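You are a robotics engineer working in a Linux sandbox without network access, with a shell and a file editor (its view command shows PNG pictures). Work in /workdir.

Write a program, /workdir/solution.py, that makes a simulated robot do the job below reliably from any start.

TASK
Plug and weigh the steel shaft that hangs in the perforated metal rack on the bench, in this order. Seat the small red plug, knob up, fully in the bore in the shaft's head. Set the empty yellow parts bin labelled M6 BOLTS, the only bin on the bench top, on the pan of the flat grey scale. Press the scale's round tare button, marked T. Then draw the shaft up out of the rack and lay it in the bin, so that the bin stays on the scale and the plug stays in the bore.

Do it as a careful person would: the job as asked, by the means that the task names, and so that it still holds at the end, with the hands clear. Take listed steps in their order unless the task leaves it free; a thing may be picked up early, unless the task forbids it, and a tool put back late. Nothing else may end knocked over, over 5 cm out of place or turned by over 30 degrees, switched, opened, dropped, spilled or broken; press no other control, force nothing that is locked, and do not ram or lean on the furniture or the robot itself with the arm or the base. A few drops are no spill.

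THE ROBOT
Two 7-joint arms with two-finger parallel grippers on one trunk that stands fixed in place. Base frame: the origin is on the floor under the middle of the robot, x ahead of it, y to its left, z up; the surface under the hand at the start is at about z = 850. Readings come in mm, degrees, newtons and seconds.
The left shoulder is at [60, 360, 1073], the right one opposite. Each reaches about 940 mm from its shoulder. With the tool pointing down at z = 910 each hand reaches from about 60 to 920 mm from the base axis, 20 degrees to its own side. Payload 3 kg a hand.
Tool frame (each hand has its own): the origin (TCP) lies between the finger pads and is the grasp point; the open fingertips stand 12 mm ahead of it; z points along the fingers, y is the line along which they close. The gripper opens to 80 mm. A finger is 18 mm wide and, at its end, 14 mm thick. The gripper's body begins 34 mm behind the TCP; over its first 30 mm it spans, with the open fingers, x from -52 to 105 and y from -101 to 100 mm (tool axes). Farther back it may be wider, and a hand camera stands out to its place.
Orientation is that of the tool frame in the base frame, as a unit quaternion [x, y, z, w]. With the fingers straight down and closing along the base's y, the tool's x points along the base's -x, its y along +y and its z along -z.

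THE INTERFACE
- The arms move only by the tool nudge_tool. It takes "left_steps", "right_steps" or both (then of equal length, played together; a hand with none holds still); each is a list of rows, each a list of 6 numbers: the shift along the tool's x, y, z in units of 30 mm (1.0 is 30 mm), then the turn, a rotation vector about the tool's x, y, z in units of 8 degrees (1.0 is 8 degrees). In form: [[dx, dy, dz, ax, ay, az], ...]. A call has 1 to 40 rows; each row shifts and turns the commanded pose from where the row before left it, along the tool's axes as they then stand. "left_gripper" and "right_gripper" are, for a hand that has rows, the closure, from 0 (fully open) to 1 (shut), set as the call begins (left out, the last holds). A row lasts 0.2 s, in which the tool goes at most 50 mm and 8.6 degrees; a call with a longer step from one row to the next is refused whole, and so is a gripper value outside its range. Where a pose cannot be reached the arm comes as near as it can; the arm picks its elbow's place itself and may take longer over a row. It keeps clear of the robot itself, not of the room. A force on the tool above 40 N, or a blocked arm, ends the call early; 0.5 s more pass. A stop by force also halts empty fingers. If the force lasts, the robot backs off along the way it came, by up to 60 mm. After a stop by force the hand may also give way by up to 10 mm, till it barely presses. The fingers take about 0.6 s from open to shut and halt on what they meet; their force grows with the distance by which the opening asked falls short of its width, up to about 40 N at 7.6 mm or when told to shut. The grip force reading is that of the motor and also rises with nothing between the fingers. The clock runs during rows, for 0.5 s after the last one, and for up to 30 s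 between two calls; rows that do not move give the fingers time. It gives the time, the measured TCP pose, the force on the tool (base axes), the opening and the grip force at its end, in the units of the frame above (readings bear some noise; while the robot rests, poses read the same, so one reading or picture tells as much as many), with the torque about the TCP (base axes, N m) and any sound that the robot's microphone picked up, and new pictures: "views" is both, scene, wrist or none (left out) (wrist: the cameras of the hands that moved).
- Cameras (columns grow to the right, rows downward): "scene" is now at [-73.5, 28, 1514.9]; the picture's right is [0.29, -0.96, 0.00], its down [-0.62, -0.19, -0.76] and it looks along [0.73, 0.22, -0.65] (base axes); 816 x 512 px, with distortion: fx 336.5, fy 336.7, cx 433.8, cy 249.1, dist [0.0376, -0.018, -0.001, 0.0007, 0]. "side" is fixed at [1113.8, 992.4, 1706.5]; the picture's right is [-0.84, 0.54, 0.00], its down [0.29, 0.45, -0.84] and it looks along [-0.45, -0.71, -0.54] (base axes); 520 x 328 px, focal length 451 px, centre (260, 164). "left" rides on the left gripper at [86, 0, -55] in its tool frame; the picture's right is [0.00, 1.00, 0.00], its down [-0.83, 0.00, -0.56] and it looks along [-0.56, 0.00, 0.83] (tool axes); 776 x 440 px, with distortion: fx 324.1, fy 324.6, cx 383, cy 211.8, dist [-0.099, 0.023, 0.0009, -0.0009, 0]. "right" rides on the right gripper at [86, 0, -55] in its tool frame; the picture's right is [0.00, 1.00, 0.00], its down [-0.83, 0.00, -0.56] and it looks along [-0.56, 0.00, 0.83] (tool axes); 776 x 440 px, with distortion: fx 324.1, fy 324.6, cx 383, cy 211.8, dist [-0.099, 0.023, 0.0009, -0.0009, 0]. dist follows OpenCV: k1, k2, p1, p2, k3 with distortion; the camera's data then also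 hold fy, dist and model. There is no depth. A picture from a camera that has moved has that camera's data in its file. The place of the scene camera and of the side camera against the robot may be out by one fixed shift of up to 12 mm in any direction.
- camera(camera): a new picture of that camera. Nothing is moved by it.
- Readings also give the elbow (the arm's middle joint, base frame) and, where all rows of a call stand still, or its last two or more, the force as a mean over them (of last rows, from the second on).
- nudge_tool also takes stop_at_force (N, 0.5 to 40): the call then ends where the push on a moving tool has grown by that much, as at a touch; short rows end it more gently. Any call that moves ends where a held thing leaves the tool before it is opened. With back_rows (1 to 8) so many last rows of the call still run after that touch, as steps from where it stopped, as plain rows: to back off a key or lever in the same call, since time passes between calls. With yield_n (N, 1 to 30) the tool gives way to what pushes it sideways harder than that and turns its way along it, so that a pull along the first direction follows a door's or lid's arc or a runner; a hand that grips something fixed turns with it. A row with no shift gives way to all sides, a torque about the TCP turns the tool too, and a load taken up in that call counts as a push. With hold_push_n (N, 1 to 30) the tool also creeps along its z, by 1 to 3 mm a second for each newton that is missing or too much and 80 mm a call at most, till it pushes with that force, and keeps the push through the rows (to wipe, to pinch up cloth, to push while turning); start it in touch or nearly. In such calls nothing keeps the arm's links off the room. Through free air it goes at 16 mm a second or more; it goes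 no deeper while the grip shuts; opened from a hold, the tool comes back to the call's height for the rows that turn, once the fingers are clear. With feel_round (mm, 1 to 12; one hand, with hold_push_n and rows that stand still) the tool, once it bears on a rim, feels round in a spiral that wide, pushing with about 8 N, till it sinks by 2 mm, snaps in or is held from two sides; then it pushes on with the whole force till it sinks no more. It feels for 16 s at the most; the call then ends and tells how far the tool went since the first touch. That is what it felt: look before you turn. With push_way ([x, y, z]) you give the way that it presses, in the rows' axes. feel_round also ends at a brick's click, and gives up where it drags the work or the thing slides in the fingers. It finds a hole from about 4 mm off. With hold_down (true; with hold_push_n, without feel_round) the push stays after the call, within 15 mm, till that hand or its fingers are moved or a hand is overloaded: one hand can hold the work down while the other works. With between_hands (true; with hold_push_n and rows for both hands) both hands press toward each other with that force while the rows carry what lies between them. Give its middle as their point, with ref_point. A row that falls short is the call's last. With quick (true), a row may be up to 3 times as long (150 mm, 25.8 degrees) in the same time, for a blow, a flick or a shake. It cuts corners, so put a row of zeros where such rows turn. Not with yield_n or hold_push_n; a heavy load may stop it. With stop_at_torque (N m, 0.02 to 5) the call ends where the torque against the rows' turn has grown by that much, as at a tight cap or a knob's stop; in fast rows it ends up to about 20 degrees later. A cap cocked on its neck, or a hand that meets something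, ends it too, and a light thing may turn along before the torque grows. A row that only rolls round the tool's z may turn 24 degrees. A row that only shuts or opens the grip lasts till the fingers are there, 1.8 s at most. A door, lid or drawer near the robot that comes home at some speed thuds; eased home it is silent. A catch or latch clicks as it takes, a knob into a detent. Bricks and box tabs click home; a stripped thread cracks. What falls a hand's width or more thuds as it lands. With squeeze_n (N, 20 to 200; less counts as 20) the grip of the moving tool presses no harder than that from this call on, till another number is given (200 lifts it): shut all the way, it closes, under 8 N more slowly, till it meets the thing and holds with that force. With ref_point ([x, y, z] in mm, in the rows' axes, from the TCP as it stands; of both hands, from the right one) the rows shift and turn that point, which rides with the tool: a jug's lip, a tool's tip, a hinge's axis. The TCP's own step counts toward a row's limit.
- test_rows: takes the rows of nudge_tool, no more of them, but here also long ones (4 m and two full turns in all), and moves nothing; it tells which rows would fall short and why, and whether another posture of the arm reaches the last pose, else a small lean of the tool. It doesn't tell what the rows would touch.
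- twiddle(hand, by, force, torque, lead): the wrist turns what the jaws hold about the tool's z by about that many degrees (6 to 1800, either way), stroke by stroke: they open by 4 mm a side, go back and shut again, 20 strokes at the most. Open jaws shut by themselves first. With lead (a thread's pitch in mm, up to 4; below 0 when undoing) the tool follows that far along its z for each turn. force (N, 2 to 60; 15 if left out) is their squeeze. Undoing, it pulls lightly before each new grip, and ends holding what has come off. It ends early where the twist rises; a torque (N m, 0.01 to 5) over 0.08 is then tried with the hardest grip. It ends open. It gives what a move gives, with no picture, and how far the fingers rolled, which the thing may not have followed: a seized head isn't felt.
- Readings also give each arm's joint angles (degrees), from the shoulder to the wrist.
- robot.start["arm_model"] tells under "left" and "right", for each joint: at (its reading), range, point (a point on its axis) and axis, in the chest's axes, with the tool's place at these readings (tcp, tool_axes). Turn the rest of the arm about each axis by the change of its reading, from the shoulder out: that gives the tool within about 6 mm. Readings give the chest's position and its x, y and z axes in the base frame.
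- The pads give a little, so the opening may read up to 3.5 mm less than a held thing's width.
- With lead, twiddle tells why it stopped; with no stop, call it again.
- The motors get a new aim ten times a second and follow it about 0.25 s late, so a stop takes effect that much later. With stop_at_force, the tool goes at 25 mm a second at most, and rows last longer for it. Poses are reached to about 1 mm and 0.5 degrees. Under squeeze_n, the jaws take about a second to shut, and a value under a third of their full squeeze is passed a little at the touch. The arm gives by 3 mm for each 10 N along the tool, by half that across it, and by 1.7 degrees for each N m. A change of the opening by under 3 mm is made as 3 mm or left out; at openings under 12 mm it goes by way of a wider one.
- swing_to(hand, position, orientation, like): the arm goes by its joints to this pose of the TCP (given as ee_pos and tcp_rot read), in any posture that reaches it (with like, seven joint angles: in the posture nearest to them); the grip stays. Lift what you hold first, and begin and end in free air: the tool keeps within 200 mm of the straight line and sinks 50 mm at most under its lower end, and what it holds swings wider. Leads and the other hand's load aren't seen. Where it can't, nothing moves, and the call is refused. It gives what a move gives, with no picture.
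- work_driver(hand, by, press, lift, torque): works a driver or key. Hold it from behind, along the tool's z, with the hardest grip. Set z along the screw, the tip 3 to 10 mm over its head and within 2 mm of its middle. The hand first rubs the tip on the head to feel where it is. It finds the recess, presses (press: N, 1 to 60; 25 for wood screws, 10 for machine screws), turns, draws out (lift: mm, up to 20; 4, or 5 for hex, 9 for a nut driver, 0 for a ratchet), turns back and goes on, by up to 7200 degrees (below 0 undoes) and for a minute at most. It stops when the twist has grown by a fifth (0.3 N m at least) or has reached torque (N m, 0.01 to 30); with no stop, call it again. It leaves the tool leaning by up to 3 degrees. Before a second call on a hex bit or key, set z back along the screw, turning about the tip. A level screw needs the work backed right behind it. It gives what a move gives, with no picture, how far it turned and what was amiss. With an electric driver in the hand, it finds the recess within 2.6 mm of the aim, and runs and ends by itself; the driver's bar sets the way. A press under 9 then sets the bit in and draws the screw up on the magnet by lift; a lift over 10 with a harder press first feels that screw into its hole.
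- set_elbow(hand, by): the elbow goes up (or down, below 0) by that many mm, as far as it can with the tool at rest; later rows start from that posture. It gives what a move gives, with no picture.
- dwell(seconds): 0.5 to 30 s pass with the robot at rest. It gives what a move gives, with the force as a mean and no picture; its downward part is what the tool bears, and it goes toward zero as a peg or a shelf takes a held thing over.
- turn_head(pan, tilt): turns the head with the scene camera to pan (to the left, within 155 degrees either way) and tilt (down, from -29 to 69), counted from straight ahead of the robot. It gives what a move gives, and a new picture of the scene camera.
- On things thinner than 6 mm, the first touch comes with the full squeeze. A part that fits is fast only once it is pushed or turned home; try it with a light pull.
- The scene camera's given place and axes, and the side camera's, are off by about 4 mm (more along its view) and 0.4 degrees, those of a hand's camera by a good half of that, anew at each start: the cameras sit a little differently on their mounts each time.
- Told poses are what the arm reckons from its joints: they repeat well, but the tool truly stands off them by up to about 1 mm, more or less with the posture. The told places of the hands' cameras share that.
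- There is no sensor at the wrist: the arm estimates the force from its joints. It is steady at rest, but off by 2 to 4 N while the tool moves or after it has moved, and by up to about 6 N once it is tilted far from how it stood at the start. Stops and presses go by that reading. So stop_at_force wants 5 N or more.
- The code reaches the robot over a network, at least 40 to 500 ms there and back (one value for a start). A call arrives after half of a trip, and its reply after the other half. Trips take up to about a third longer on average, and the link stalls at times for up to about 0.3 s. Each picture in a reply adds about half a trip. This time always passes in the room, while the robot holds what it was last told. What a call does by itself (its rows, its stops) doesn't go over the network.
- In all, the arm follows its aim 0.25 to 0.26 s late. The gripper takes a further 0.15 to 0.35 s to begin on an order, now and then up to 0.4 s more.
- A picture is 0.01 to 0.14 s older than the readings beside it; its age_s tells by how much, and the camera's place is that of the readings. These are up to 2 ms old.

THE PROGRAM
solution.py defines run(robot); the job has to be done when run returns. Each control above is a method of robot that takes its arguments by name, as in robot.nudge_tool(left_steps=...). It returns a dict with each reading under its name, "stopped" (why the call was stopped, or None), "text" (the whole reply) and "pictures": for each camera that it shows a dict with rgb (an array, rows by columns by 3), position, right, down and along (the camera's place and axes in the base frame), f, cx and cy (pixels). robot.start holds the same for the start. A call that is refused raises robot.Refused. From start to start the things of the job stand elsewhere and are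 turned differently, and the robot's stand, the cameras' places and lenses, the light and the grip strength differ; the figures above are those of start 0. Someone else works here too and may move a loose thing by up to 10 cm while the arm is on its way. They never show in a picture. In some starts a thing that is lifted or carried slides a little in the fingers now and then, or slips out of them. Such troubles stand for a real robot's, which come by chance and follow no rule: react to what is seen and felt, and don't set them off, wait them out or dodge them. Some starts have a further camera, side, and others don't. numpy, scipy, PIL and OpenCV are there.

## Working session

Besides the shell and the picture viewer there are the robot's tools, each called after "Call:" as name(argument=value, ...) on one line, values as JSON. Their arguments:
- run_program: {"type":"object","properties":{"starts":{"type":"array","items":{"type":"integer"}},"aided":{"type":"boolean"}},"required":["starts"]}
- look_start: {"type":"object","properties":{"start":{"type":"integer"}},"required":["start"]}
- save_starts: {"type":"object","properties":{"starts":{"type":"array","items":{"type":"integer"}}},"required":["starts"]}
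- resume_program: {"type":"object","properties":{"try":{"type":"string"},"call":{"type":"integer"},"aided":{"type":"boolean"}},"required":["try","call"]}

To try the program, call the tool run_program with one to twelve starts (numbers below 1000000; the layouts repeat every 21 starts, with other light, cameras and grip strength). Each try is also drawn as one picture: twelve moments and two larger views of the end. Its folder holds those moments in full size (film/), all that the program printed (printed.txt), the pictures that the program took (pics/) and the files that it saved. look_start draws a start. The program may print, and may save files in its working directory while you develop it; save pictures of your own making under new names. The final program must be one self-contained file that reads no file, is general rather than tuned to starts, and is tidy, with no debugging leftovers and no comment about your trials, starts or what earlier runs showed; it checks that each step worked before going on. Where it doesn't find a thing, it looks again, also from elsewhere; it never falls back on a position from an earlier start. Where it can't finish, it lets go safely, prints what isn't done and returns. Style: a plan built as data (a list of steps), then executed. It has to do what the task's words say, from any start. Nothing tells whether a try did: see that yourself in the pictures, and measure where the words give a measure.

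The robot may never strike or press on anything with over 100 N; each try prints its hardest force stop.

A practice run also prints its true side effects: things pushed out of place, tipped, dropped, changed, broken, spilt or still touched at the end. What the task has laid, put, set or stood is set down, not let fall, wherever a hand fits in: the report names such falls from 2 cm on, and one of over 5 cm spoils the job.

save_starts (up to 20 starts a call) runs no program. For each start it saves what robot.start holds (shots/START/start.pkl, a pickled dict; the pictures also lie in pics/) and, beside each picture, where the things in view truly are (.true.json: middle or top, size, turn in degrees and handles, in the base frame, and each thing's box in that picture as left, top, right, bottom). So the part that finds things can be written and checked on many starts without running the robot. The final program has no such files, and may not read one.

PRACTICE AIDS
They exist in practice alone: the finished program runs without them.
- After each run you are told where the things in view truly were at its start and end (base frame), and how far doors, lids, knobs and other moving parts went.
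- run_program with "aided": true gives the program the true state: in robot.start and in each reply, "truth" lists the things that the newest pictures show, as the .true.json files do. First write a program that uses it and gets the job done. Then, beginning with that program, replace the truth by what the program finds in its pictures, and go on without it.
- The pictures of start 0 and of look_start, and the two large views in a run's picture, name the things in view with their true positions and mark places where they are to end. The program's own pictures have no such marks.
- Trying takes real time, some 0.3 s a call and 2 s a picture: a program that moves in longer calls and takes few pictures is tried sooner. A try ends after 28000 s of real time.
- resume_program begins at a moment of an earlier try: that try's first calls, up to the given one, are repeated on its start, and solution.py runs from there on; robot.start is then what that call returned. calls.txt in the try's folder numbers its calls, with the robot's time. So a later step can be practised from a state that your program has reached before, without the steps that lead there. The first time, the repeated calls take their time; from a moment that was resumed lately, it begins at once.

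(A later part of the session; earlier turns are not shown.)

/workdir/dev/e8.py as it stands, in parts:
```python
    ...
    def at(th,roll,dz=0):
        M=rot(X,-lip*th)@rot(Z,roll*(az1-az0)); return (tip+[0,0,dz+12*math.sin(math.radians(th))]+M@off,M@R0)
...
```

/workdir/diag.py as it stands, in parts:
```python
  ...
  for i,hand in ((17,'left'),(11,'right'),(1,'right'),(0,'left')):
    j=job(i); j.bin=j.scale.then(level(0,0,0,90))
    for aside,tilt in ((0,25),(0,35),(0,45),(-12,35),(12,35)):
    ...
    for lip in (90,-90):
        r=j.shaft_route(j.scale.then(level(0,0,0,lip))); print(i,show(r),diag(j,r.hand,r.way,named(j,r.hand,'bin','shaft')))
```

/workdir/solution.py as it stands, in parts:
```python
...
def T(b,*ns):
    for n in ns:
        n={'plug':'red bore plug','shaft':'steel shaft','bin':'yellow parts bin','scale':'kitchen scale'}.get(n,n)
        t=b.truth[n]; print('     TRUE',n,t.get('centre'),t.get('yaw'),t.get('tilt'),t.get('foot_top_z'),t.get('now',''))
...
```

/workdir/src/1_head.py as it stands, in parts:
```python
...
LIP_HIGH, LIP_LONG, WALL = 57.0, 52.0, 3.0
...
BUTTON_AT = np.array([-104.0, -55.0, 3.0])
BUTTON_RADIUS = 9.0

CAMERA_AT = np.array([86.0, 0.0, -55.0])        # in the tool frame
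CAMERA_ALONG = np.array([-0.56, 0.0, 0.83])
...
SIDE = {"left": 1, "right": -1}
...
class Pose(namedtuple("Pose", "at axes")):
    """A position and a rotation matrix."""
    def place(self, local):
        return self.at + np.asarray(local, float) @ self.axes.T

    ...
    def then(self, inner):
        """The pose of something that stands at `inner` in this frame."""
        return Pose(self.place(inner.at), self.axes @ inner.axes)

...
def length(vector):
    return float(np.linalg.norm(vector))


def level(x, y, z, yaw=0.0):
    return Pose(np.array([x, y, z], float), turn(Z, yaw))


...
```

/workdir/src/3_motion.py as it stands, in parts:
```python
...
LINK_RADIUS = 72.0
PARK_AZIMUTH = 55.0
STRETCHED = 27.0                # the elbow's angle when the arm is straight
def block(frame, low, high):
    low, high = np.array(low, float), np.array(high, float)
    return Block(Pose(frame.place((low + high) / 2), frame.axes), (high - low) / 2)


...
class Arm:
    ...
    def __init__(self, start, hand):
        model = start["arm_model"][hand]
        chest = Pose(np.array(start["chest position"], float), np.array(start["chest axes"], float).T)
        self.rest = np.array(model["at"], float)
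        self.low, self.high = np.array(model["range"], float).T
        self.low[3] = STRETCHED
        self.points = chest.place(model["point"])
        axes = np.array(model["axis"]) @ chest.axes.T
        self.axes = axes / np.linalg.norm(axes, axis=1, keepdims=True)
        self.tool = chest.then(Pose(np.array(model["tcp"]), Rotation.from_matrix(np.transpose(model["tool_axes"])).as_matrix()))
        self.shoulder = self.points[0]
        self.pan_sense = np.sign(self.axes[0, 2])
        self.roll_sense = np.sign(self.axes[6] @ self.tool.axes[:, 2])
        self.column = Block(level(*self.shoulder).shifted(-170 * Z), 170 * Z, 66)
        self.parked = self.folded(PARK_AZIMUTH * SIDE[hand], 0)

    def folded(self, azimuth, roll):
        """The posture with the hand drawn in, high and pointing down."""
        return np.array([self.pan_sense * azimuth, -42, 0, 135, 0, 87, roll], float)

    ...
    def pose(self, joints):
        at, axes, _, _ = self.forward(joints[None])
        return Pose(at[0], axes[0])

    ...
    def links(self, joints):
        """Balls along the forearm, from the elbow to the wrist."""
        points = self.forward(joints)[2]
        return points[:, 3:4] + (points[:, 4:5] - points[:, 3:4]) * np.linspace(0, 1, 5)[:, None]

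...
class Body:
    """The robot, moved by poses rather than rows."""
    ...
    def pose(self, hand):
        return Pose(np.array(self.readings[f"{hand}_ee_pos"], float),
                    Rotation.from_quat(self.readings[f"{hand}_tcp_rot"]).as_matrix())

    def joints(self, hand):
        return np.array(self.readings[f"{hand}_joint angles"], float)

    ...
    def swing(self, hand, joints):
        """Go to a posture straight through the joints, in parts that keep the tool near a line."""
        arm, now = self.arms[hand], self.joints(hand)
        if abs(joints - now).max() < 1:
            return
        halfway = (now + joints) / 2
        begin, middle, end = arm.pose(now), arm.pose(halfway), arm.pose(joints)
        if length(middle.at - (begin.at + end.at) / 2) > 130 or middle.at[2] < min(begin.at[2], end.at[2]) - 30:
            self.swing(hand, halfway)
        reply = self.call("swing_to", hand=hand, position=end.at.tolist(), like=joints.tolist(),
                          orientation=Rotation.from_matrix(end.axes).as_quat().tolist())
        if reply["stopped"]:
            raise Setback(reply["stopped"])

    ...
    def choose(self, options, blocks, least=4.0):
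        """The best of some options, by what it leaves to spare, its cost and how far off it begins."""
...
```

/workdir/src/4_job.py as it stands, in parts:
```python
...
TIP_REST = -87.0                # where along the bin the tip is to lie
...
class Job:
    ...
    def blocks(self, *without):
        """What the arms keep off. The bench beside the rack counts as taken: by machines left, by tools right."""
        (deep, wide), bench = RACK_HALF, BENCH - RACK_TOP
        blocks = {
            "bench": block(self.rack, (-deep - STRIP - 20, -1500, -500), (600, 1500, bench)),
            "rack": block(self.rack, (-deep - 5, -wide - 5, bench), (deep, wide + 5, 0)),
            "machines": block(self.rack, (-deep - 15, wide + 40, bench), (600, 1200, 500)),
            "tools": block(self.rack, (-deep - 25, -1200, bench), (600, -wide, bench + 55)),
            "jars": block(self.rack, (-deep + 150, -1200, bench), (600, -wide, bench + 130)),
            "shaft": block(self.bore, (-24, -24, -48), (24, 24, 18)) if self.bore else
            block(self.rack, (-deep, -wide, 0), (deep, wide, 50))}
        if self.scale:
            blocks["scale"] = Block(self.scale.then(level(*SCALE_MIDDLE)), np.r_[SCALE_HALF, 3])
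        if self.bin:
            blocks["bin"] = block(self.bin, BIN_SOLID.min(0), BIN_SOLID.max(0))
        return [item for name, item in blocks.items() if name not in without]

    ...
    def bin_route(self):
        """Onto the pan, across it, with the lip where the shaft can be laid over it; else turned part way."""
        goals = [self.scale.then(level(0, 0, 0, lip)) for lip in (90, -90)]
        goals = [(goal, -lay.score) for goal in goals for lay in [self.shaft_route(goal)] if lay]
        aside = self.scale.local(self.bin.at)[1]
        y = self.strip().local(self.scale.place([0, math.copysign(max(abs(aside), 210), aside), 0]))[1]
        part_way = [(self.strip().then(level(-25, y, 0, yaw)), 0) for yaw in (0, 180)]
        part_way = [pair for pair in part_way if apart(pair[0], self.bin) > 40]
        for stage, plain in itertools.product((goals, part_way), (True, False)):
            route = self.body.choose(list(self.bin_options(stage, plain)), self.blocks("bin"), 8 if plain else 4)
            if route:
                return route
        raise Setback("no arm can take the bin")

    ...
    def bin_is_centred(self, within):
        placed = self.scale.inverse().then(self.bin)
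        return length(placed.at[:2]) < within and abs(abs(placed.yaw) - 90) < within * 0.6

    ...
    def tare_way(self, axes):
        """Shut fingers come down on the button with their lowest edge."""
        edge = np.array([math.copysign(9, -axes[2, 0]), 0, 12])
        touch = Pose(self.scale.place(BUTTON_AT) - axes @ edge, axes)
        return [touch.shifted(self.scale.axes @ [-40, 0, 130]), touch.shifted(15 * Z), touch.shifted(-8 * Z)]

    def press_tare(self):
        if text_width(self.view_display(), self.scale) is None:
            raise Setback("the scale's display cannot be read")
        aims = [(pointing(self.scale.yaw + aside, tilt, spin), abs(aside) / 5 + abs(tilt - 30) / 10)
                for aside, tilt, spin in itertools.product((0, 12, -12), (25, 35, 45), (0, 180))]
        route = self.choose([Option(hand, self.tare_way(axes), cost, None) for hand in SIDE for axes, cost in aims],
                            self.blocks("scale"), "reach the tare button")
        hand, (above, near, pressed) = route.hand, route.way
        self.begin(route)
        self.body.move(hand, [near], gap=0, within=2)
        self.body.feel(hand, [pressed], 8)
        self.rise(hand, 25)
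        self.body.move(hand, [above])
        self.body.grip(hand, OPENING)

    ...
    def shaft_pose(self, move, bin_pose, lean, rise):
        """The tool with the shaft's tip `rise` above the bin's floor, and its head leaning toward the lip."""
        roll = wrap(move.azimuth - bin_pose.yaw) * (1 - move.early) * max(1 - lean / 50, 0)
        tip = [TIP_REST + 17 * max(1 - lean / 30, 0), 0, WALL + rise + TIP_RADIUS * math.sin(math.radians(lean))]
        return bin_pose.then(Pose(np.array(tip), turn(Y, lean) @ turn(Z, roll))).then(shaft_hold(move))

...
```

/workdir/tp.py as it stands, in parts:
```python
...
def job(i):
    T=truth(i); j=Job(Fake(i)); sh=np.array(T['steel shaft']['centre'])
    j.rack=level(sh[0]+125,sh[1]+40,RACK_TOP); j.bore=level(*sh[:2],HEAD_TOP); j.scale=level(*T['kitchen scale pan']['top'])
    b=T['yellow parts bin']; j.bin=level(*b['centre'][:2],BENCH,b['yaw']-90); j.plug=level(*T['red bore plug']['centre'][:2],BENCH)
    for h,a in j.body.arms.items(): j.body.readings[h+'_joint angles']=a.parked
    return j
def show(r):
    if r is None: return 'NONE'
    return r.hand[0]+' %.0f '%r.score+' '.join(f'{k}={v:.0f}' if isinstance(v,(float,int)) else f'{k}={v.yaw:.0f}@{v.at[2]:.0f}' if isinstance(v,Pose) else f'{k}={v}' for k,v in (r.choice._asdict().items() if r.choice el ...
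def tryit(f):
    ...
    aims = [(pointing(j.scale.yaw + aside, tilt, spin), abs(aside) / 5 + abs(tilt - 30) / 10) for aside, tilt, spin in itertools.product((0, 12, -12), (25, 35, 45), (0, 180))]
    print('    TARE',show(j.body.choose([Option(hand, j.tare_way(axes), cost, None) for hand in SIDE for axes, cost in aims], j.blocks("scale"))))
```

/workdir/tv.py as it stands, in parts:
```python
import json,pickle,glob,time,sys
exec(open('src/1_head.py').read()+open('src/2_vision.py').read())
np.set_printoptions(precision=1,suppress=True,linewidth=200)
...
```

View /workdir/start0/pics/000_scene.png

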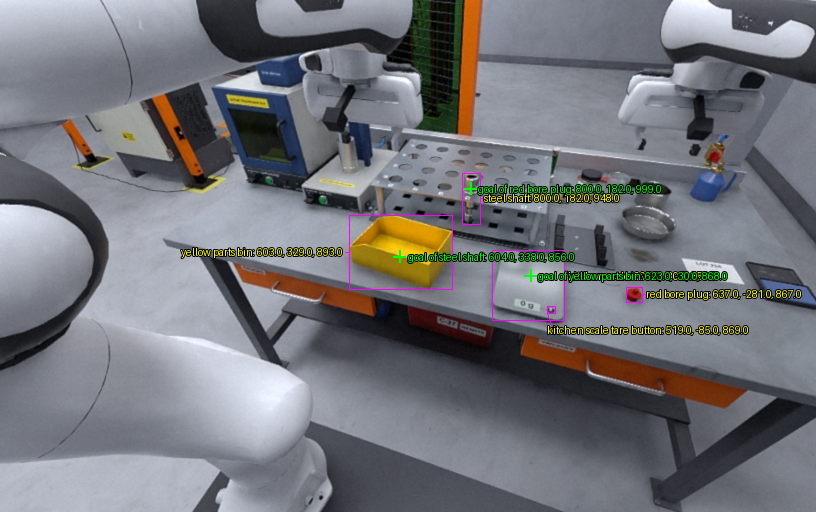

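View /workdir/start0/pics/000_side.png

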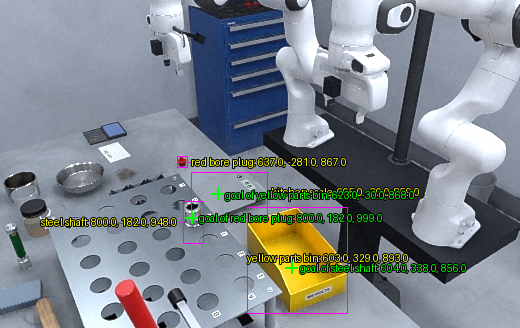

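```bash
cd /workdir && python3 - <<'E'
import re
def sub(f,a,b,n=1):
    s=open(f).read(); assert s.count(a)>=1,(f,a); s=s.replace(a,b) if n==0 else s.replace(a,b,n); open(f,'w').write(s)
sub('src/1_head.py','BUTTON_RADIUS = 9.0\n','BUTTON_RADIUS = 9.0\nBIN_AT = np.array([10.0, 0.0, 0.0])             # leaves the hand room at the button\n')
sub('src/3_motion.py','PARK_AZIMUTH = 55.0','PARK_AZIMUTH = 85.0')
sub('src/3_motion.py','self.parked = self.folded(PARK_AZIMUTH * SIDE[hand], 0)','self.parked = np.array([self.pan_sense * PARK_AZIMUTH * SIDE[hand], -12, 0, 108, 0, 84, 0])')
sub('src/4_job.py','"tools": block(self.rack, (-deep - 25, -1200, bench), (600, -wide, bench + 55)),','"tools": block(self.rack, (-deep - 15, -1200, bench), (600, -wide, bench + 42)),')
sub('src/4_job.py','goals = [self.scale.then(level(0, 0, 0, lip)) for lip in (90, -90)]','goals = [self.scale.then(level(*BIN_AT, lip)) for lip in (90, -90)]')
sub('src/4_job.py','return length(placed.at[:2]) < within and','return length((placed.at - BIN_AT)[:2]) < within and')
sub('src/4_job.py','touch = Pose(self.scale.place(BUTTON_AT) - axes @ edge, axes)','touch = Pose(self.scale.place(BUTTON_AT - 2 * X) - axes @ edge, axes)')
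sub('src/4_job.py','self.scale.axes @ [-40, 0, 130]','self.scale.axes @ [-10, 0, 110]')
sub('src/4_job.py','itertools.product((0, 12, -12), (25, 35, 45), (0, 180))]','itertools.product((0, 8, -8), (22, 28, 35, 45), (0, 180))]')
sub('src/4_job.py','tip = [TIP_REST + 17 * max(1 - lean / 30, 0), 0, WALL','tip = [TIP_REST + 17 * max(1 - lean / 30, 0), -10 * (bin_pose.axes[:, 1] @ self.rack.axes[:, 0]),\n               WALL')
sub('tp.py','level(0,0,0,lip)','level(*BIN_AT,lip)')
sub('tp.py','(0, 12, -12), (25, 35, 45)','(0, 8, -8), (22, 28, 35, 45)')
sub('tp.py','for axes, cost in aims], j.blocks("scale"))))','for axes, cost in aims], j.blocks("scale"))))')
sub('diag.py','level(0,0,0,90)','level(*BIN_AT,90)')
sub('diag.py','level(0,0,0,lip)','level(*BIN_AT,lip)')
E
python3 tp.py 2>&1 | cut -c1-200; python3 -c "
from tp import *
j=job(0)
for h,a in j.body.arms.items(): print(h,a.pose(a.parked), a.links(a.parked[None])[0,0], a.pose(a.folded(0,0)).at)"
```

```text
0 [800. 182.] PLUG l 19 tilt=30 spin=180 pick=-23 put=-14 goal=bore steep=0 0.6s
    LAY ['l 11 azimuth=1 spin=180 early=0', 'r 9 azimuth=21 spin=180 early=0']
    BIN 82 l 31 wall=1 spin=180 tilt=0 goal=90@868 sweep=8 under_way=None higher=0 2.4s
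    TARE l 17 
1 [ 550. -368.] PLUG r -1 tilt=30 spin=180 pick=-52 put=24 goal=bore steep=0 0.4s
    LAY ['r 5 azimuth=29 spin=180 early=0', 'r 7 azimuth=-61 spin=180 early=1']
    BIN -161 r 8 wall=1 spin=180 tilt=15 goal=90@868 sweep=-109 under_way=0 higher=0 4.2s
    TARE r 2 
2 [650. 232.] PLUG r 19 tilt=30 spin=180 pick=-33 put=45 goal=bore steep=0 0.7s
    LAY ['l 11 azimuth=18 spin=180 early=0', 'r 12 azimuth=0 spin=180 early=0']
    BIN -93 r 31 wall=-1 spin=180 tilt=0 goal=-90@868 sweep=3 under_way=None higher=0 2.7s
    TARE r 11 
3 [700. 282.] PLUG l 18 tilt=30 spin=180 pick=-32 put=18 goal=bore steep=0 0.7s
    LAY ['l 11 azimuth=8 spin=180 early=0', 'r 10 azimuth=15 spin=180 early=0']
    BIN -65 l 21 wall=-1 spin=0 tilt=0 goal=-90@868 sweep=-25 under_way=None higher=0 2.5s
    TARE r 12 
4 [900. 182.] PLUG r 16 tilt=30 spin=180 pick=-27 put=26 goal=pan steep=0 1.1s
      then l 17 tilt=45 spin=180 pick=-5 put=-12 goal=bore steep=0
    LAY ['l 11 azimuth=3 spin=180 early=0', 'NONE']
    BIN -85 l 18 wall=-1 spin=0 tilt=0 goal=0@850 sweep=85 under_way=None higher=0 3.7s
    BIN 0 l 27 wall=1 spin=180 tilt=0 goal=90@868 sweep=90 under_way=None higher=0 1.4s
    TARE l 19 
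5 [600.  82.] PLUG l 19 tilt=30 spin=180 pick=-35 put=-27 goal=bore steep=0 0.6s
    LAY ['l 11 azimuth=3 spin=180 early=0', 'r 12 azimuth=9 spin=180 early=0']
    BIN 120 r 23 wall=1 spin=0 tilt=0 goal=90@868 sweep=-30 under_way=None higher=0 2.6s
    TARE l 11 
6 [800. 182.] PLUG l 19 tilt=30 spin=180 pick=-30 put=-14 goal=bore steep=0 0.6s
    LAY ['l 11 azimuth=1 spin=180 early=0', 'r 9 azimuth=21 spin=180 early=0']
    BIN 13 l 27 wall=1 spin=180 tilt=0 goal=90@868 sweep=77 under_way=None higher=0 2.2s
    TARE l 17 
7 [900. 182.] PLUG r 16 tilt=30 spin=180 pick=-27 put=26 goal=pan steep=0 1.1s
      then l 16 tilt=45 spin=180 pick=50 put=13 goal=bore steep=0
    LAY ['l 11 azimuth=3 spin=180 early=0', 'NONE']
    BIN -109 l 18 wall=-1 spin=180 tilt=0 goal=180@850 sweep=-71 under_way=None higher=0 3.8s
    BIN 180 l 28 wall=1 spin=180 tilt=0 goal=90@868 sweep=-90 under_way=None higher=0 1.4s
    TARE l 19 
8 [800. 282.] PLUG l 19 tilt=30 spin=180 pick=-27 put=-6 goal=bore steep=0 0.7s
    LAY ['l 11 azimuth=9 spin=180 early=0', 'l 6 azimuth=-21 spin=0 early=0']
    BIN 118 l 31 wall=1 spin=180 tilt=0 goal=90@868 sweep=-28 under_way=None higher=0 2.0s
    TARE r 15 
9 [550. 232.] PLUG l 18 tilt=30 spin=180 pick=-42 put=35 goal=bore steep=0 0.6s
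    LAY ['l 11 azimuth=15 spin=180 early=0', 'r 11 azimuth=5 spin=180 early=0']
    BIN 107 r 24 wall=1 spin=0 tilt=0 goal=90@868 sweep=-17 under_way=None higher=0 2.6s
    TARE l 10 
10 [750. 232.] PLUG l 19 tilt=30 spin=180 pick=-28 put=-11 goal=bore steep=0 0.7s
    LAY ['l 11 azimuth=4 spin=180 early=0', 'r 11 azimuth=11 spin=180 early=0']
    BIN 90 l 32 wall=1 spin=180 tilt=0 goal=90@868 sweep=0 under_way=None higher=0 2.4s
    TARE r 14 
11 [ 750. -168.] PLUG r 19 tilt=30 spin=180 pick=-31 put=16 goal=bore steep=0 0.4s
    LAY ['r -1 azimuth=31 spin=0 early=0', 'r 12 azimuth=1 spin=180 early=0']
    BIN 101 r 19 wall=1 spin=0 tilt=0 goal=90@868 sweep=-11 under_way=None higher=0 2.4s
    TARE r 5 
12 [750. 332.] PLUG l 19 tilt=30 spin=180 pick=-21 put=23 goal=bore steep=0 0.6s
    LAY ['l 11 azimuth=13 spin=180 early=0', 'l 8 azimuth=-17 spin=0 early=0']
    BIN -137 l 26 wall=-1 spin=0 tilt=0 goal=-90@868 sweep=47 under_way=None higher=0 2.0s
    TARE r 13 
13 [750. -68.] PLUG r 19 tilt=30 spin=180 pick=-60 put=23 goal=bore steep=0 0.4s
    LAY ['NONE', 'r 12 azimuth=-7 spin=180 early=0']
    BIN -87 r 32 wall=-1 spin=180 tilt=0 goal=-90@868 sweep=-3 under_way=None higher=0 2.0s
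    TARE l 19 
14 [750.  82.] PLUG r 19 tilt=30 spin=180 pick=-51 put=33 goal=bore steep=0 0.6s
    LAY ['l 11 azimuth=-7 spin=180 early=0', 'r 12 azimuth=3 spin=180 early=0']
    BIN -35 l 30 wall=-1 spin=0 tilt=0 goal=-90@868 sweep=-55 under_way=None higher=0 2.4s
    TARE l 17 
15 [ 550. -368.] PLUG r 5 tilt=30 spin=180 pick=-83 put=-1 goal=bore steep=0 0.4s
    LAY ['r 8 azimuth=29 spin=180 early=1', 'r 7 azimuth=-61 spin=180 early=1']
    BIN 100 r -2 wall=1 spin=0 tilt=-15 goal=90@868 sweep=-10 under_way=-100 higher=0 4.7s
    TARE r 2 
16 [ 750. -168.] PLUG r 19 tilt=30 spin=180 pick=-88 put=16 goal=bore steep=0 0.4s
    LAY ['r -1 azimuth=31 spin=0 early=0', 'r 12 azimuth=1 spin=180 early=0']
    BIN -44 r 31 wall=-1 spin=0 tilt=0 goal=-90@868 sweep=-46 under_way=None higher=0 2.5s
    TARE r 5 
17 [550.  32.] PLUG l 18 tilt=30 spin=180 pick=-42 put=-9 goal=bore steep=0 0.6s
    LAY ['l 11 azimuth=-4 spin=180 early=0', 'l 10 azimuth=11 spin=180 early=0']
    BIN 100 r 16 wall=1 spin=0 tilt=-15 goal=90@868 sweep=-10 under_way=None higher=0 4.7s
    TARE l 8 
18 [600. 282.] PLUG l 18 tilt=30 spin=180 pick=-39 put=17 goal=bore steep=0 0.6s
    LAY ['l 10 azimuth=22 spin=180 early=0', 'r 11 azimuth=5 spin=180 early=0']
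    BIN -69 r 30 wall=-1 spin=180 tilt=0 goal=-90@868 sweep=-21 under_way=None higher=0 2.3s
    TARE l 11 
19 [600.  82.] PLUG l 19 tilt=30 spin=180 pick=-69 put=-27 goal=bore steep=0 0.5s
    LAY ['l 11 azimuth=3 spin=180 early=0', 'r 12 azimuth=9 spin=180 early=0']
    BIN -113 r 18 wall=-1 spin=180 tilt=-15 goal=-90@868 sweep=23 under_way=None higher=0 4.5s
    TARE l 11 
20 [800.  82.] PLUG l 19 tilt=30 spin=180 pick=-27 put=-21 goal=bore steep=0 0.6s
    LAY ['l 11 azimuth=9 spin=180 early=0', 'r 12 azimuth=1 spin=180 early=0']
    BIN -11 l 30 wall=-1 spin=0 tilt=0 goal=-90@868 sweep=-79 under_way=None higher=0 2.4s
    TARE l 19 
left Pose(at=array([ 103.2,  851.5, 1234.2]), axes=array([[-0.1, -1. ,  0. ],
       [-1. ,  0.1,  0. ],
       [-0. , -0. , -1. ]])) [  61.4  374.9 1399.3] [ 385.7  359.8 1218.4]
right Pose(at=array([ 102.9, -851.7, 1234.1]), axes=array([[-0.1,  1. ,  0. ],
       [ 1. ,  0.1,  0. ],
       [ 0. ,  0. , -1. ]])) [  61.3 -375.  1399.2] [ 385.6 -360.1 1218.2]
```

```bash
cd /workdir && sed -i 's/SIDE\[hand\], -12, 0, 108, 0, 84, 0\])/SIDE[hand], -25, 0, 118, 0, 87, 0])/' src/3_motion.py && cat > dev/logger.py <<'E'


# ---- dev logger
import sys, time, traceback
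np.set_printoptions(precision=1, suppress=True, linewidth=220)
_LOG = open("log.txt", "w")
_T = {}
_N = [0]
def _log(*a):
    print(*a, file=_LOG, flush=True)
def _p(p):
    if p is None: return "None"
    return f"{p.at} yaw {p.yaw:.1f}" + ("" if p.axes[2, 2] > 0.99 else f" z{p.axes[:,2]*10}")
_NAMES = {'red bore plug': 'plug', 'steel shaft': 'shaft', 'yellow parts bin': 'bin', 'kitchen scale pan': 'pan'}
def _truth(r):
    for t in r.get("truth") or []:
        n = _NAMES.get(t.get("name"))
        if n:
            v = (np.round(t.get("centre", t.get("top")), 1).tolist(), t.get("yaw"), t.get("tilt"))
            old = _T.get(n)
            if old is None or length(np.array(old[0]) - v[0]) > 0.9 or abs((old[1] or 0) - (v[1] or 0)) > 1:
                _log("          TRUE", n, *v)
                _T[n] = v
_call = Body.call
def _logged(self, control, **a):
    if not _N[0]: _truth(self.robot.start)
    _N[0] += 1
    try:
        r = _call(self, control, **a)
    except Setback as e:
        _log("  REFUSED", control, e); raise
    who = [f.name for f in traceback.extract_stack()[:-1] if f.name not in ("call", "nudge", "follow", "run", "perform", "<module>", "wrapped", "_logged", "<lambda>")][-3:]
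    h = a.get("hand") or next((k[:-6] for k in a if k.endswith("_steps")), None)
    s = f"{_N[0]:3d} t={self.readings.get('clock', 0):.0f} {'>'.join(who)}"
    if h:
        p = self.pose(h)
        s += f" {h[0]} {p.at} F{np.array(r[h + '_force'])} g{r[h + '_finger_gap']}"
        if control == "swing_to": s += f" dJ{abs(self.joints(h) - a['like']).max():.0f}"
        if r["stopped"]: s += " STOP " + r["stopped"][:110]
        i = r["text"].find("heard")
        if i >= 0: s += " " + r["text"][i:i + 60].split("\n")[0]
    else:
        s += f" {control} {a}"
    _log(s); _truth(r)
    return r
Body.call = _logged
def _wrap(name):
    f = globals()[name]
    def wrapped(*a, **k):
        t = time.process_time(); r = f(*a, **k)
        _log(f"      {name} -> {_p(r) if isinstance(r, Pose) else r} ({time.process_time() - t:.1f}s)")
        return r
    globals()[name] = wrapped
for _n in [n for n in list(globals()) if n.startswith(("find_", "refit_")) or n == "text_width"]:
    _wrap(_n)
_best = best_pose
def best_pose(fits, least):
    if fits: _log(f"        share {max(f.share for f in fits):.2f}/{least}")
    return _best(fits, least)
_choose = Body.choose
def _chosen(self, options, *a, **k):
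    t = time.process_time(); r = _choose(self, options, *a, **k)
    if r is None or r.choice is not None:
        _log(f"      choose({len(options)}) ->", r and (r.hand, round(r.score), " ".join(f"{k}={v:.0f}" if isinstance(v, (float, int)) else f"{k}={v.yaw:.0f}@{v.at}" if isinstance(v, Pose) else f"{k}={v}" for k, v in r.choice._asdict().items())), f"({time.process_time() - t:.1f}s)")
    return r
Body.choose = _chosen
_print = print
def print(*a, **k):
    _print(*a, **k)
    if "file" not in k: _print("!!!", *a, file=_LOG, flush=True)
E
cat > mk.sh <<'E'
cd /workdir; cat src/[1-4]*.py > solution.py; [ "$1" = clean ] || cat dev/logger.py >> solution.py; python3 -m py_compile solution.py && wc solution.py
E
chmod +x mk.sh; cp solution.py dev/old_solution_e8.py; ./mk.sh
```

```text
 1354  7711 65742 solution.py
```

Call:
run_program(starts=[21], aided=true)

```text
start 21: the program ran to its end; ended at 197 s after 101 calls; force stops 0; side effects: none; picture: runs/013_start21/film.png
truly, at the start (base frame, mm): red bore plug middle [637.0, -281.0, 867.0], turned -26.0 degrees; shaft bore at A4 top [800.0, 182.0, 999.0], turned -90.0 degrees; yellow parts bin middle [603.0, 330.0, 893.0], turned 172.0 degrees; kitchen scale pan top [623.0, -30.0, 868.0], turned -90.0 degrees; kitchen scale tare button middle [519.0, -85.0, 869.0], slid to -0.0 (shut 0.0, open 2.0); steel shaft middle [800.0, 182.0, 948.0], turned -16.0 degrees
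truly, at the end (base frame, mm): red bore plug middle [631.0, 60.0, 899.0], turned 9.0 degrees; shaft bore at A4 top [631.0, 20.0, 895.0], turned -3.0 degrees; yellow parts bin middle [637.0, -32.0, 911.0], turned -180.0 degrees; kitchen scale pan top [623.0, -30.0, 868.0], turned -90.0 degrees; kitchen scale tare button middle [519.0, -85.0, 869.0], slid to -0.0 (shut 0.0, open 2.0); steel shaft middle [630.0, -31.0, 889.0], turned 9.0 degrees
truly, parts that move: kitchen scale tare button slides from 0 (shut) to 2 (open) mm: -0 at the start, -0 to 1.5 on the way, -0 at the end; clamp wedge bolt slides from 0 (shut) to 72 (open) mm: 0 at the start, 0 to 0 on the way, 0 at the end; right bench drawer slides from 0 (shut) to 340 (open) mm: 0 at the start, 0 to 0 on the way, 0 at the end; leak tester start button slides from 0 (shut) to 4 (open) mm: -0 at the start, -0 to -0 on the way, -0 at the end; left bench drawer slides from 0 (shut) to 340 (open) mm: 0 at the start, 0 to 0 on the way, 0 at the end; leak tester power switch turns from 0 (shut) to 90 (open) degrees: 0 at the start, 0 to 0 on the way, 0 at the end
Done.
```

```bash
cd /workdir && cut -c1-210 runs/013_start21/log.txt
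```

```text
          TRUE plug [637.0, -281.0, 867.0] -26.0 0
          TRUE bin [603.0, 330.0, 893.0] 172.0 0
          TRUE pan [623.0, -30.0, 868.0] -90.0 None
          TRUE shaft [800.0, 182.0, 948.0] -16.0 0
  1 t=2 _run_code>clear_view>move l [ 385.4  288.  1229.7] F[ 2.  -0.7  0.1] g80.0
  2 t=4 travel>swing>swing l [ 361.   581.8 1242.2] F[ 3.3 -1.   1. ] g80.0 dJ1
  3 t=7 park>travel>swing l [  95.8  775.6 1249.5] F[3.  0.4 0.8] g80.0 dJ2
  4 t=8 _run_code>clear_view>move r [ 384.8 -121.1 1317.4] F[-1.2  1.4  0. ] g80.0
  5 t=11 travel>swing>swing r [ 433.2 -531.6 1285.5] F[-1.   0.1  0.1] g80.0 dJ1
  6 t=13 park>travel>swing r [  96.1 -775.3 1249.6] F[-0.2 -0.4  1. ] g80.0 dJ2
  7 t=13 _run_code>survey>picture camera {'camera': 'scene'}
        share 0.28/0.2
      find_rack -> [935. 246. 990.] yaw 0.0 (0.3s)
      find_scale -> [624.9 -14.5 868. ] yaw 0.0 (0.6s)
        share 0.95/0.6
      find_bin -> [605.  351.  849.9] yaw 83.1 (0.2s)
  8 t=17 begin>travel>swing l [ 415.8  637.  1232.4] F[ 0.8 -0.3  0.1] g80.0 dJ1
  9 t=20 begin>travel>swing l [ 748.   185.  1175.1] F[2.3 0.4 2.6] g80.0 dJ2
 10 t=20 survey>inspect>picture camera {'camera': 'left'}
        share 0.80/0.6
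      find_bore -> [ 802.   183.7 1038. ] yaw 0.0 (0.1s)
 11 t=22 begin>travel>swing l [ 577.7 -244.9  994.5] F[3.2 1.2 2.1] g80.0 dJ2
 12 t=22 close_up>inspect>picture camera {'camera': 'left'}
        share 0.49/0.5
      find_loose_plug -> None (0.3s)
 13 t=25 travel>swing>swing l [ 718.8  225.7 1136.3] F[1.8 0.1 0.1] g80.0 dJ1
 14 t=27 park>travel>swing l [ 514.6  540.5 1213. ] F[2.3 0.  0. ] g80.0 dJ1
 15 t=30 park>travel>swing l [  96.   775.3 1249.6] F[ 2.6  0.  -0.4] g80.0 dJ2
 16 t=30 search>views>picture camera {'camera': 'scene'}
 17 t=33 travel>swing>swing r [ 476.5 -682.6 1157.7] F[-1.7 -0.1  0.1] g80.0 dJ5
 18 t=36 begin>travel>swing r [ 654.8 -262.2 1008.7] F[-0.7 -0.1  0.9] g80.0 dJ0
 19 t=36 close_up>inspect>picture camera {'camera': 'right'}
        share 0.78/0.5
      find_loose_plug -> [ 637.2 -284.   850. ] yaw 0.0 (0.3s)
      choose(120) -> ('left', 19, 'tilt=30 spin=180 pick=-23 put=-13 goal=bore steep=0') (0.5s)
 20 t=40 travel>swing>swing r [ 476.4 -682.9 1157. ] F[ 0.6 -0.5  0.9] g80.0 dJ5
 21 t=43 park>travel>swing r [  96.7 -774.9 1249.6] F[-1.5  0.2  0.6] g80.0 dJ2
 22 t=45 begin>travel>swing l [  92.   728.2 1237.5] F[1.4 1.2 0.1] g80.0 dJ2
 23 t=48 travel>swing>swing l [ 437.1  631.7 1234.8] F[1.4 0.4 0.8] g80.0 dJ1
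 24 t=51 begin>travel>swing l [ 602.8  230.7 1221.2] F[2.4 2.1 1. ] g80.0 dJ1
 25 t=52 begin>travel>swing l [ 801.5  183.3 1137.9] F[2.  1.4 0.9] g80.0 dJ2
 26 t=54 seat_plug>sight_bore>move l [ 802.6  183.7 1087.7] F[3.7 1.1 1.1] g80.0
 27 t=54 seat_plug>sight_bore>picture camera {'camera': 'left'}
        share 0.82/0.6
      find_bore -> [ 803.8  182.  1038. ] yaw 0.0 (0.0s)
 28 t=55 seat_plug>sight_bore>rise l [ 802.1  183.9 1138. ] F[2.2 1.3 1.7] g80.0
 29 t=58 begin>travel>swing l [ 637.9 -283.2  985.8] F[2.8 0.7 1.8] g80.0 dJ1
 30 t=60 seat_plug>take_plug>move l [ 635.9 -284.8  918. ] F[2.6 1.1 0.7] g44.1
 31 t=60 take_plug>settle>picture camera {'camera': 'left'}
        share 0.85/0.5
      find_loose_plug -> [ 640.1 -281.2  849.9] yaw -0.0 (0.4s)
 32 t=62 take_plug>settle>move l [ 640.1 -281.3  917.8] F[2.9 0.9 1.3] g44.1
 33 t=62 take_plug>settle>picture camera {'camera': 'left'}
        share 0.86/0.5
      find_loose_plug -> [ 639.9 -281.3  849.9] yaw -0.1 (0.3s)
 34 t=64 seat_plug>take_plug>move l [ 640.3 -281.6  908.5] F[2.  0.6 1.8] g44.1
 35 t=66 seat_plug>take_plug>feel l [ 640.1 -281.2  884.8] F[2.3 0.3 2.2] g44.1
 36 t=68 seat_plug>take_plug>grip l [ 640.1 -281.2  884.9] F[2.3 0.3 2.4] g10.5
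          TRUE plug [637.0, -280.0, 867.0] -26.0 0
 37 t=72 seat_plug>carry>move l [ 803.9  182.3 1087.2] F[0.7 0.3 0.6] g10.7
          TRUE plug [801.0, 183.0, 1069.0] -16.0 0
 38 t=72 seat_plug>insert_plug>picture camera {'camera': 'left'}
        share 0.34/0.3
      find_held_plug -> [ 804.   183.  1051.3] yaw -13.6 (0.1s)
 39 t=74 insert_plug>carry>move l [ 803.6  181.  1082.2] F[0.7 0.5 1.4] g10.7
          TRUE plug [801.0, 182.0, 1064.0] -16.0 1
 40 t=76 seat_plug>insert_plug>feel l [ 803.5  181.4 1057.4] F[1.4 0.3 7.5] g10.7
          TRUE plug [801.0, 182.0, 1039.0] -16.0 1
 41 t=77 _run_code>seat_plug>feel l [ 803.2  181.  1056.5] F[ 0.8  0.1 26.3] g10.5
 42 t=80 seat_plug>release>grip l [ 803.7  181.2 1056.6] F[ 2.3 -0.1  1.5] g43.7
          TRUE plug [800.0, 182.0, 1039.0] -16.0 0
 43 t=82 _run_code>seat_plug>rise l [ 803.2  181.2 1068. ] F[ 1.1  0.4 -0.6] g43.7
 44 t=83 _run_code>seat_plug>move l [ 803.8  182.1 1158.3] F[ 2.2 -0.4  1.2] g43.7
 45 t=83 _run_code>plug_is_seated>picture camera {'camera': 'left'}
        share 0.88/0.6
      find_seated_plug -> [ 803.2  181.2 1022. ] yaw 0.0 (0.0s)
 46 t=87 begin>travel>swing l [ 451.8  -14.8 1025.3] F[ 2.7 -0.7  3.4] g43.7 dJ4
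 47 t=87 view_display>inspect>picture camera {'camera': 'left'}
      find_scale -> [625.9 -29.5 868. ] yaw 0.0 (0.3s)
 48 t=90 begin>travel>swing l [ 530.8  310.7 1135.9] F[ 2.8 -1.4  1.4] g43.7 dJ1
 49 t=90 view_bin>inspect>picture camera {'camera': 'left'}
        share 0.82/0.6
      find_bin -> [605.  331.5 849.1] yaw 82.4 (0.1s)
      choose(120) -> ('left', 11, 'azimuth=2 spin=180 early=0') (0.9s)
      choose(108) -> ('right', 8, 'azimuth=21 spin=180 early=0') (0.8s)
      choose(72) -> ('left', 32, 'wall=1 spin=180 tilt=0 goal=90@[635.9 -29.5 868. ] sweep=8 under_way=None higher=0') (0.5s)
 50 t=94 begin>travel>swing l [ 531.3  335.7 1050. ] F[1.9 0.8 0.2] g43.7 dJ2
 51 t=96 _run_code>place_bin>move l [532.  336.8 975.1] F[ 1.5 -0.3  1.1] g59.6
 52 t=96 place_bin>settle>picture camera {'camera': 'left'}
        share 0.62/0.45
      refit_bin -> [602.2 333.1 848.3] yaw 82.8 (0.0s)
 53 t=97 place_bin>settle>move l [528.8 337.3 974.6] F[3.4 1.  0.3] g59.6
 54 t=97 place_bin>settle>picture camera {'camera': 'left'}
        share 0.62/0.45
      refit_bin -> [602.1 332.8 848.1] yaw 82.7 (0.0s)
 55 t=99 _run_code>place_bin>move l [527.8 337.2 954.2] F[2.5 1.2 1.2] g59.6
 56 t=101 _run_code>place_bin>feel l [529.  337.2 919.4] F[1.6 0.2 1.9] g59.6
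 57 t=103 _run_code>place_bin>grip l [529.  337.3 919.5] F[-0.8 -0.2  4.7] g2.9
          TRUE bin [602.0, 330.0, 893.0] 173.0 0
 58 t=108 place_bin>carry>move l [561.7 -35.5 953.6] F[ 1.4  1.  -1.5] g2.9
          TRUE bin [635.0, -34.0, 928.0] 180.0 0
 59 t=109 place_bin>carry>move l [562.5 -34.3 955.2] F[ 2.5  0.4 -1.1] g2.9
          TRUE bin [636.0, -32.0, 929.0] -180.0 0
 60 t=111 _run_code>place_bin>feel l [562.9 -34.7 937.8] F[ 2.4  1.2 -0.9] g2.9 STOP stopped in row 6 (left hand): the force on the tool changed by as much as was asked; the commanded pose now li
          TRUE bin [636.0, -32.0, 912.0] -180.0 0
 61 t=113 place_bin>release>grip l [562.9 -34.7 937.7] F[1.3 1.1 0.2] g35.9
          TRUE bin [637.0, -33.0, 911.0] -180.0 0
 62 t=114 _run_code>place_bin>rise l [562.4 -35.1 982. ] F[ 2.3  0.3 -0.1] g35.9
 63 t=116 _run_code>place_bin>move l [ 562.9  -33.7 1069.3] F[ 3.5 -0.1 -1.3] g35.9
 64 t=118 begin>travel>swing l [ 552.4  -23.8 1153.9] F[ 2.9 -0.1  1.3] g35.9 dJ11
 65 t=118 view_bin>inspect>picture camera {'camera': 'left'}
        share 0.91/0.6
      find_bin -> [639.6 -32.2 867.7] yaw 90.0 (0.1s)
 66 t=120 begin>travel>swing l [ 452.8  -29.4 1024.7] F[1.1 0.9 1.7] g35.9 dJ15
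 67 t=120 view_display>inspect>picture camera {'camera': 'left'}
      find_scale -> [625.9 -29.5 868. ] yaw 0.0 (0.3s)
      text_width -> 48.5 (0.0s)
 68 t=124 travel>swing>swing l [ 520.9  589.  1151.1] F[-0.5 -0.4 -0.4] g35.9 dJ2
 69 t=127 park>travel>swing l [  96.   774.8 1249.9] F[2.8 0.1 0. ] g35.9 dJ2
 70 t=130 travel>swing>swing r [ 495.3 -626.5 1124.9] F[-0.4 -0.8  1.8] g80.0 dJ0
 71 t=132 begin>travel>swing r [512.5 -84.2 995.2] F[-1.6  0.1  0.6] g80.0 dJ1
 72 t=134 _run_code>press_tare>move r [522.5 -84.8 901.2] F[-1.2 -0.5  0. ] g0.0
 73 t=136 _run_code>press_tare>feel r [522.3 -84.8 883.8] F[-0.8 -0.1  2.1] g0.0 STOP stopped in row 6 (right hand): the force on the tool changed by as much as was asked; the commanded pose now l heard: click
 74 t=137 _run_code>press_tare>rise r [521.9 -84.9 908.6] F[-0.2  0.7 -0.4] g0.0
 75 t=138 _run_code>press_tare>move r [512.5 -83.9 995.4] F[-2.8  0.9 -0.7] g0.0
 76 t=140 _run_code>press_tare>grip r [512.6 -83.8 995.3] F[-2.9  0.7 -0.8] g80.0
 77 t=142 begin>travel>swing r [ 467.  -139.2 1140.9] F[-0.3  0.2 -0.8] g80.0 dJ1
 78 t=145 begin>travel>swing r [ 532.8  -29.8 1039.7] F[ 0.7 -0.3  0.3] g80.0 dJ0
 79 t=145 view_display>inspect>picture camera {'camera': 'right'}
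      find_scale -> [621.9 -32.5 868. ] yaw 0.0 (0.3s)
      text_width -> 28.5 (0.0s)
 80 t=148 begin>travel>swing r [ 577.   -67.7 1157.4] F[-1.5  0.2 -0.9] g80.0 dJ2
 81 t=148 view_bin>inspect>picture camera {'camera': 'right'}
        share 0.79/0.6
      find_bin -> [639.  -35.1 866.7] yaw 89.9 (0.1s)
      choose(120) -> ('left', 7, 'azimuth=17 spin=180 early=0') (0.8s)
 82 t=152 travel>swing>swing r [ 511.  -597.2 1219.3] F[-2.1  0.  -1.4] g80.0 dJ6
 83 t=155 park>travel>swing r [  96.2 -775.  1250. ] F[-0.9  0.6  1.4] g80.0 dJ2
 84 t=156 begin>travel>swing l [  92.6  727.5 1238. ] F[2.2 0.2 1.1] g35.9 dJ2
 85 t=159 travel>swing>swing l [ 404.9  663.4 1222.5] F[ 2.1 -0.1 -0.8] g35.9 dJ1
 86 t=161 begin>travel>swing l [ 600.3  276.9 1209.2] F[ 0.9 -0.5  1.4] g35.9 dJ1
 87 t=163 begin>travel>swing l [ 738.5  162.7 1102.5] F[2.6 1.  1. ] g35.9 dJ2
 88 t=163 _run_code>lay_shaft>picture camera {'camera': 'left'}
        share 0.95/0.6
      find_seated_plug -> [ 803.2  183.7 1022. ] yaw 0.0 (0.0s)
 89 t=165 _run_code>lay_shaft>move l [ 771.7  175.  1037.3] F[ 1.  -1.2  1.9] g80.0
 90 t=167 _run_code>lay_shaft>feel l [ 800.8  182.5 1019.8] F[1.6 0.9 1.1] g80.0
 91 t=170 _run_code>lay_shaft>grip l [ 800.9  182.4 1019.9] F[1.9 0.9 1.1] g43.5
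 92 t=172 lay_shaft>carry>move l [ 801.5  183.3 1167.9] F[ 1.1  0.5 -7.8] g43.5
          TRUE plug [800.0, 183.0, 1187.0] -16.0 0
          TRUE shaft [800.0, 183.0, 1096.0] -17.0 0
 93 t=175 lay_shaft>carry>move l [ 627.7 -107.3 1054.3] F[ 2.6 -1.3 -7.4] g43.5
          TRUE plug [627.0, -108.0, 1074.0] -16.0 0
          TRUE shaft [627.0, -108.0, 983.0] -16.0 0
 94 t=177 _run_code>lay_shaft>feel l [ 626.8 -105.2 1033.1] F[ 2.6 -0.7 -4.3] g43.5 STOP stopped in row 7 (left hand): the force on the tool changed by as much as was asked; the commanded pose now li
          TRUE plug [626.0, -105.0, 1052.0] -16.0 0
          TRUE shaft [626.0, -106.0, 961.0] -16.0 0
 95 t=183 lay_shaft>carry>move l [630.   30.4 942.7] F[ 1.   1.2 -7.5] g43.5
          TRUE plug [630.0, 48.0, 951.0] 31.0 66
          TRUE shaft [630.0, -36.0, 914.0] 31.0 66
 96 t=186 _run_code>lay_shaft>feel l [629.2  38.1 917. ] F[ 1.8  0.5 -2.9] g43.5 STOP stopped in row 9 (left hand): the force on the tool changed by as much as was asked; the commanded pose now li
          TRUE plug [629.0, 57.0, 923.0] 20.0 76
          TRUE shaft [629.0, -32.0, 900.0] 20.0 76
 97 t=188 lay_shaft>release>grip l [628.9  37.6 917.4] F[3.3 1.4 4.9] g56.5
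          TRUE plug [631.0, 60.0, 899.0] 9.0 84
          TRUE bin [637.0, -32.0, 911.0] -180.0 0
          TRUE shaft [630.0, -31.0, 889.0] 9.0 84
 98 t=190 _run_code>lay_shaft>rise l [629.9  37.2 976.3] F[1.8 0.8 0.4] g56.5
 99 t=192 _run_code>lay_shaft>rise l [ 630.1   37.6 1077. ] F[0.2 1.  1.2] g56.5
100 t=194 park>travel>swing l [ 448.   561.8 1210.1] F[1.4 0.4 0.2] g56.5 dJ0
101 t=197 park>travel>swing l [  96.4  774.5 1249.9] F[ 2.7 -0.4 -0.2] g56.5 dJ2
!!! Done.
```

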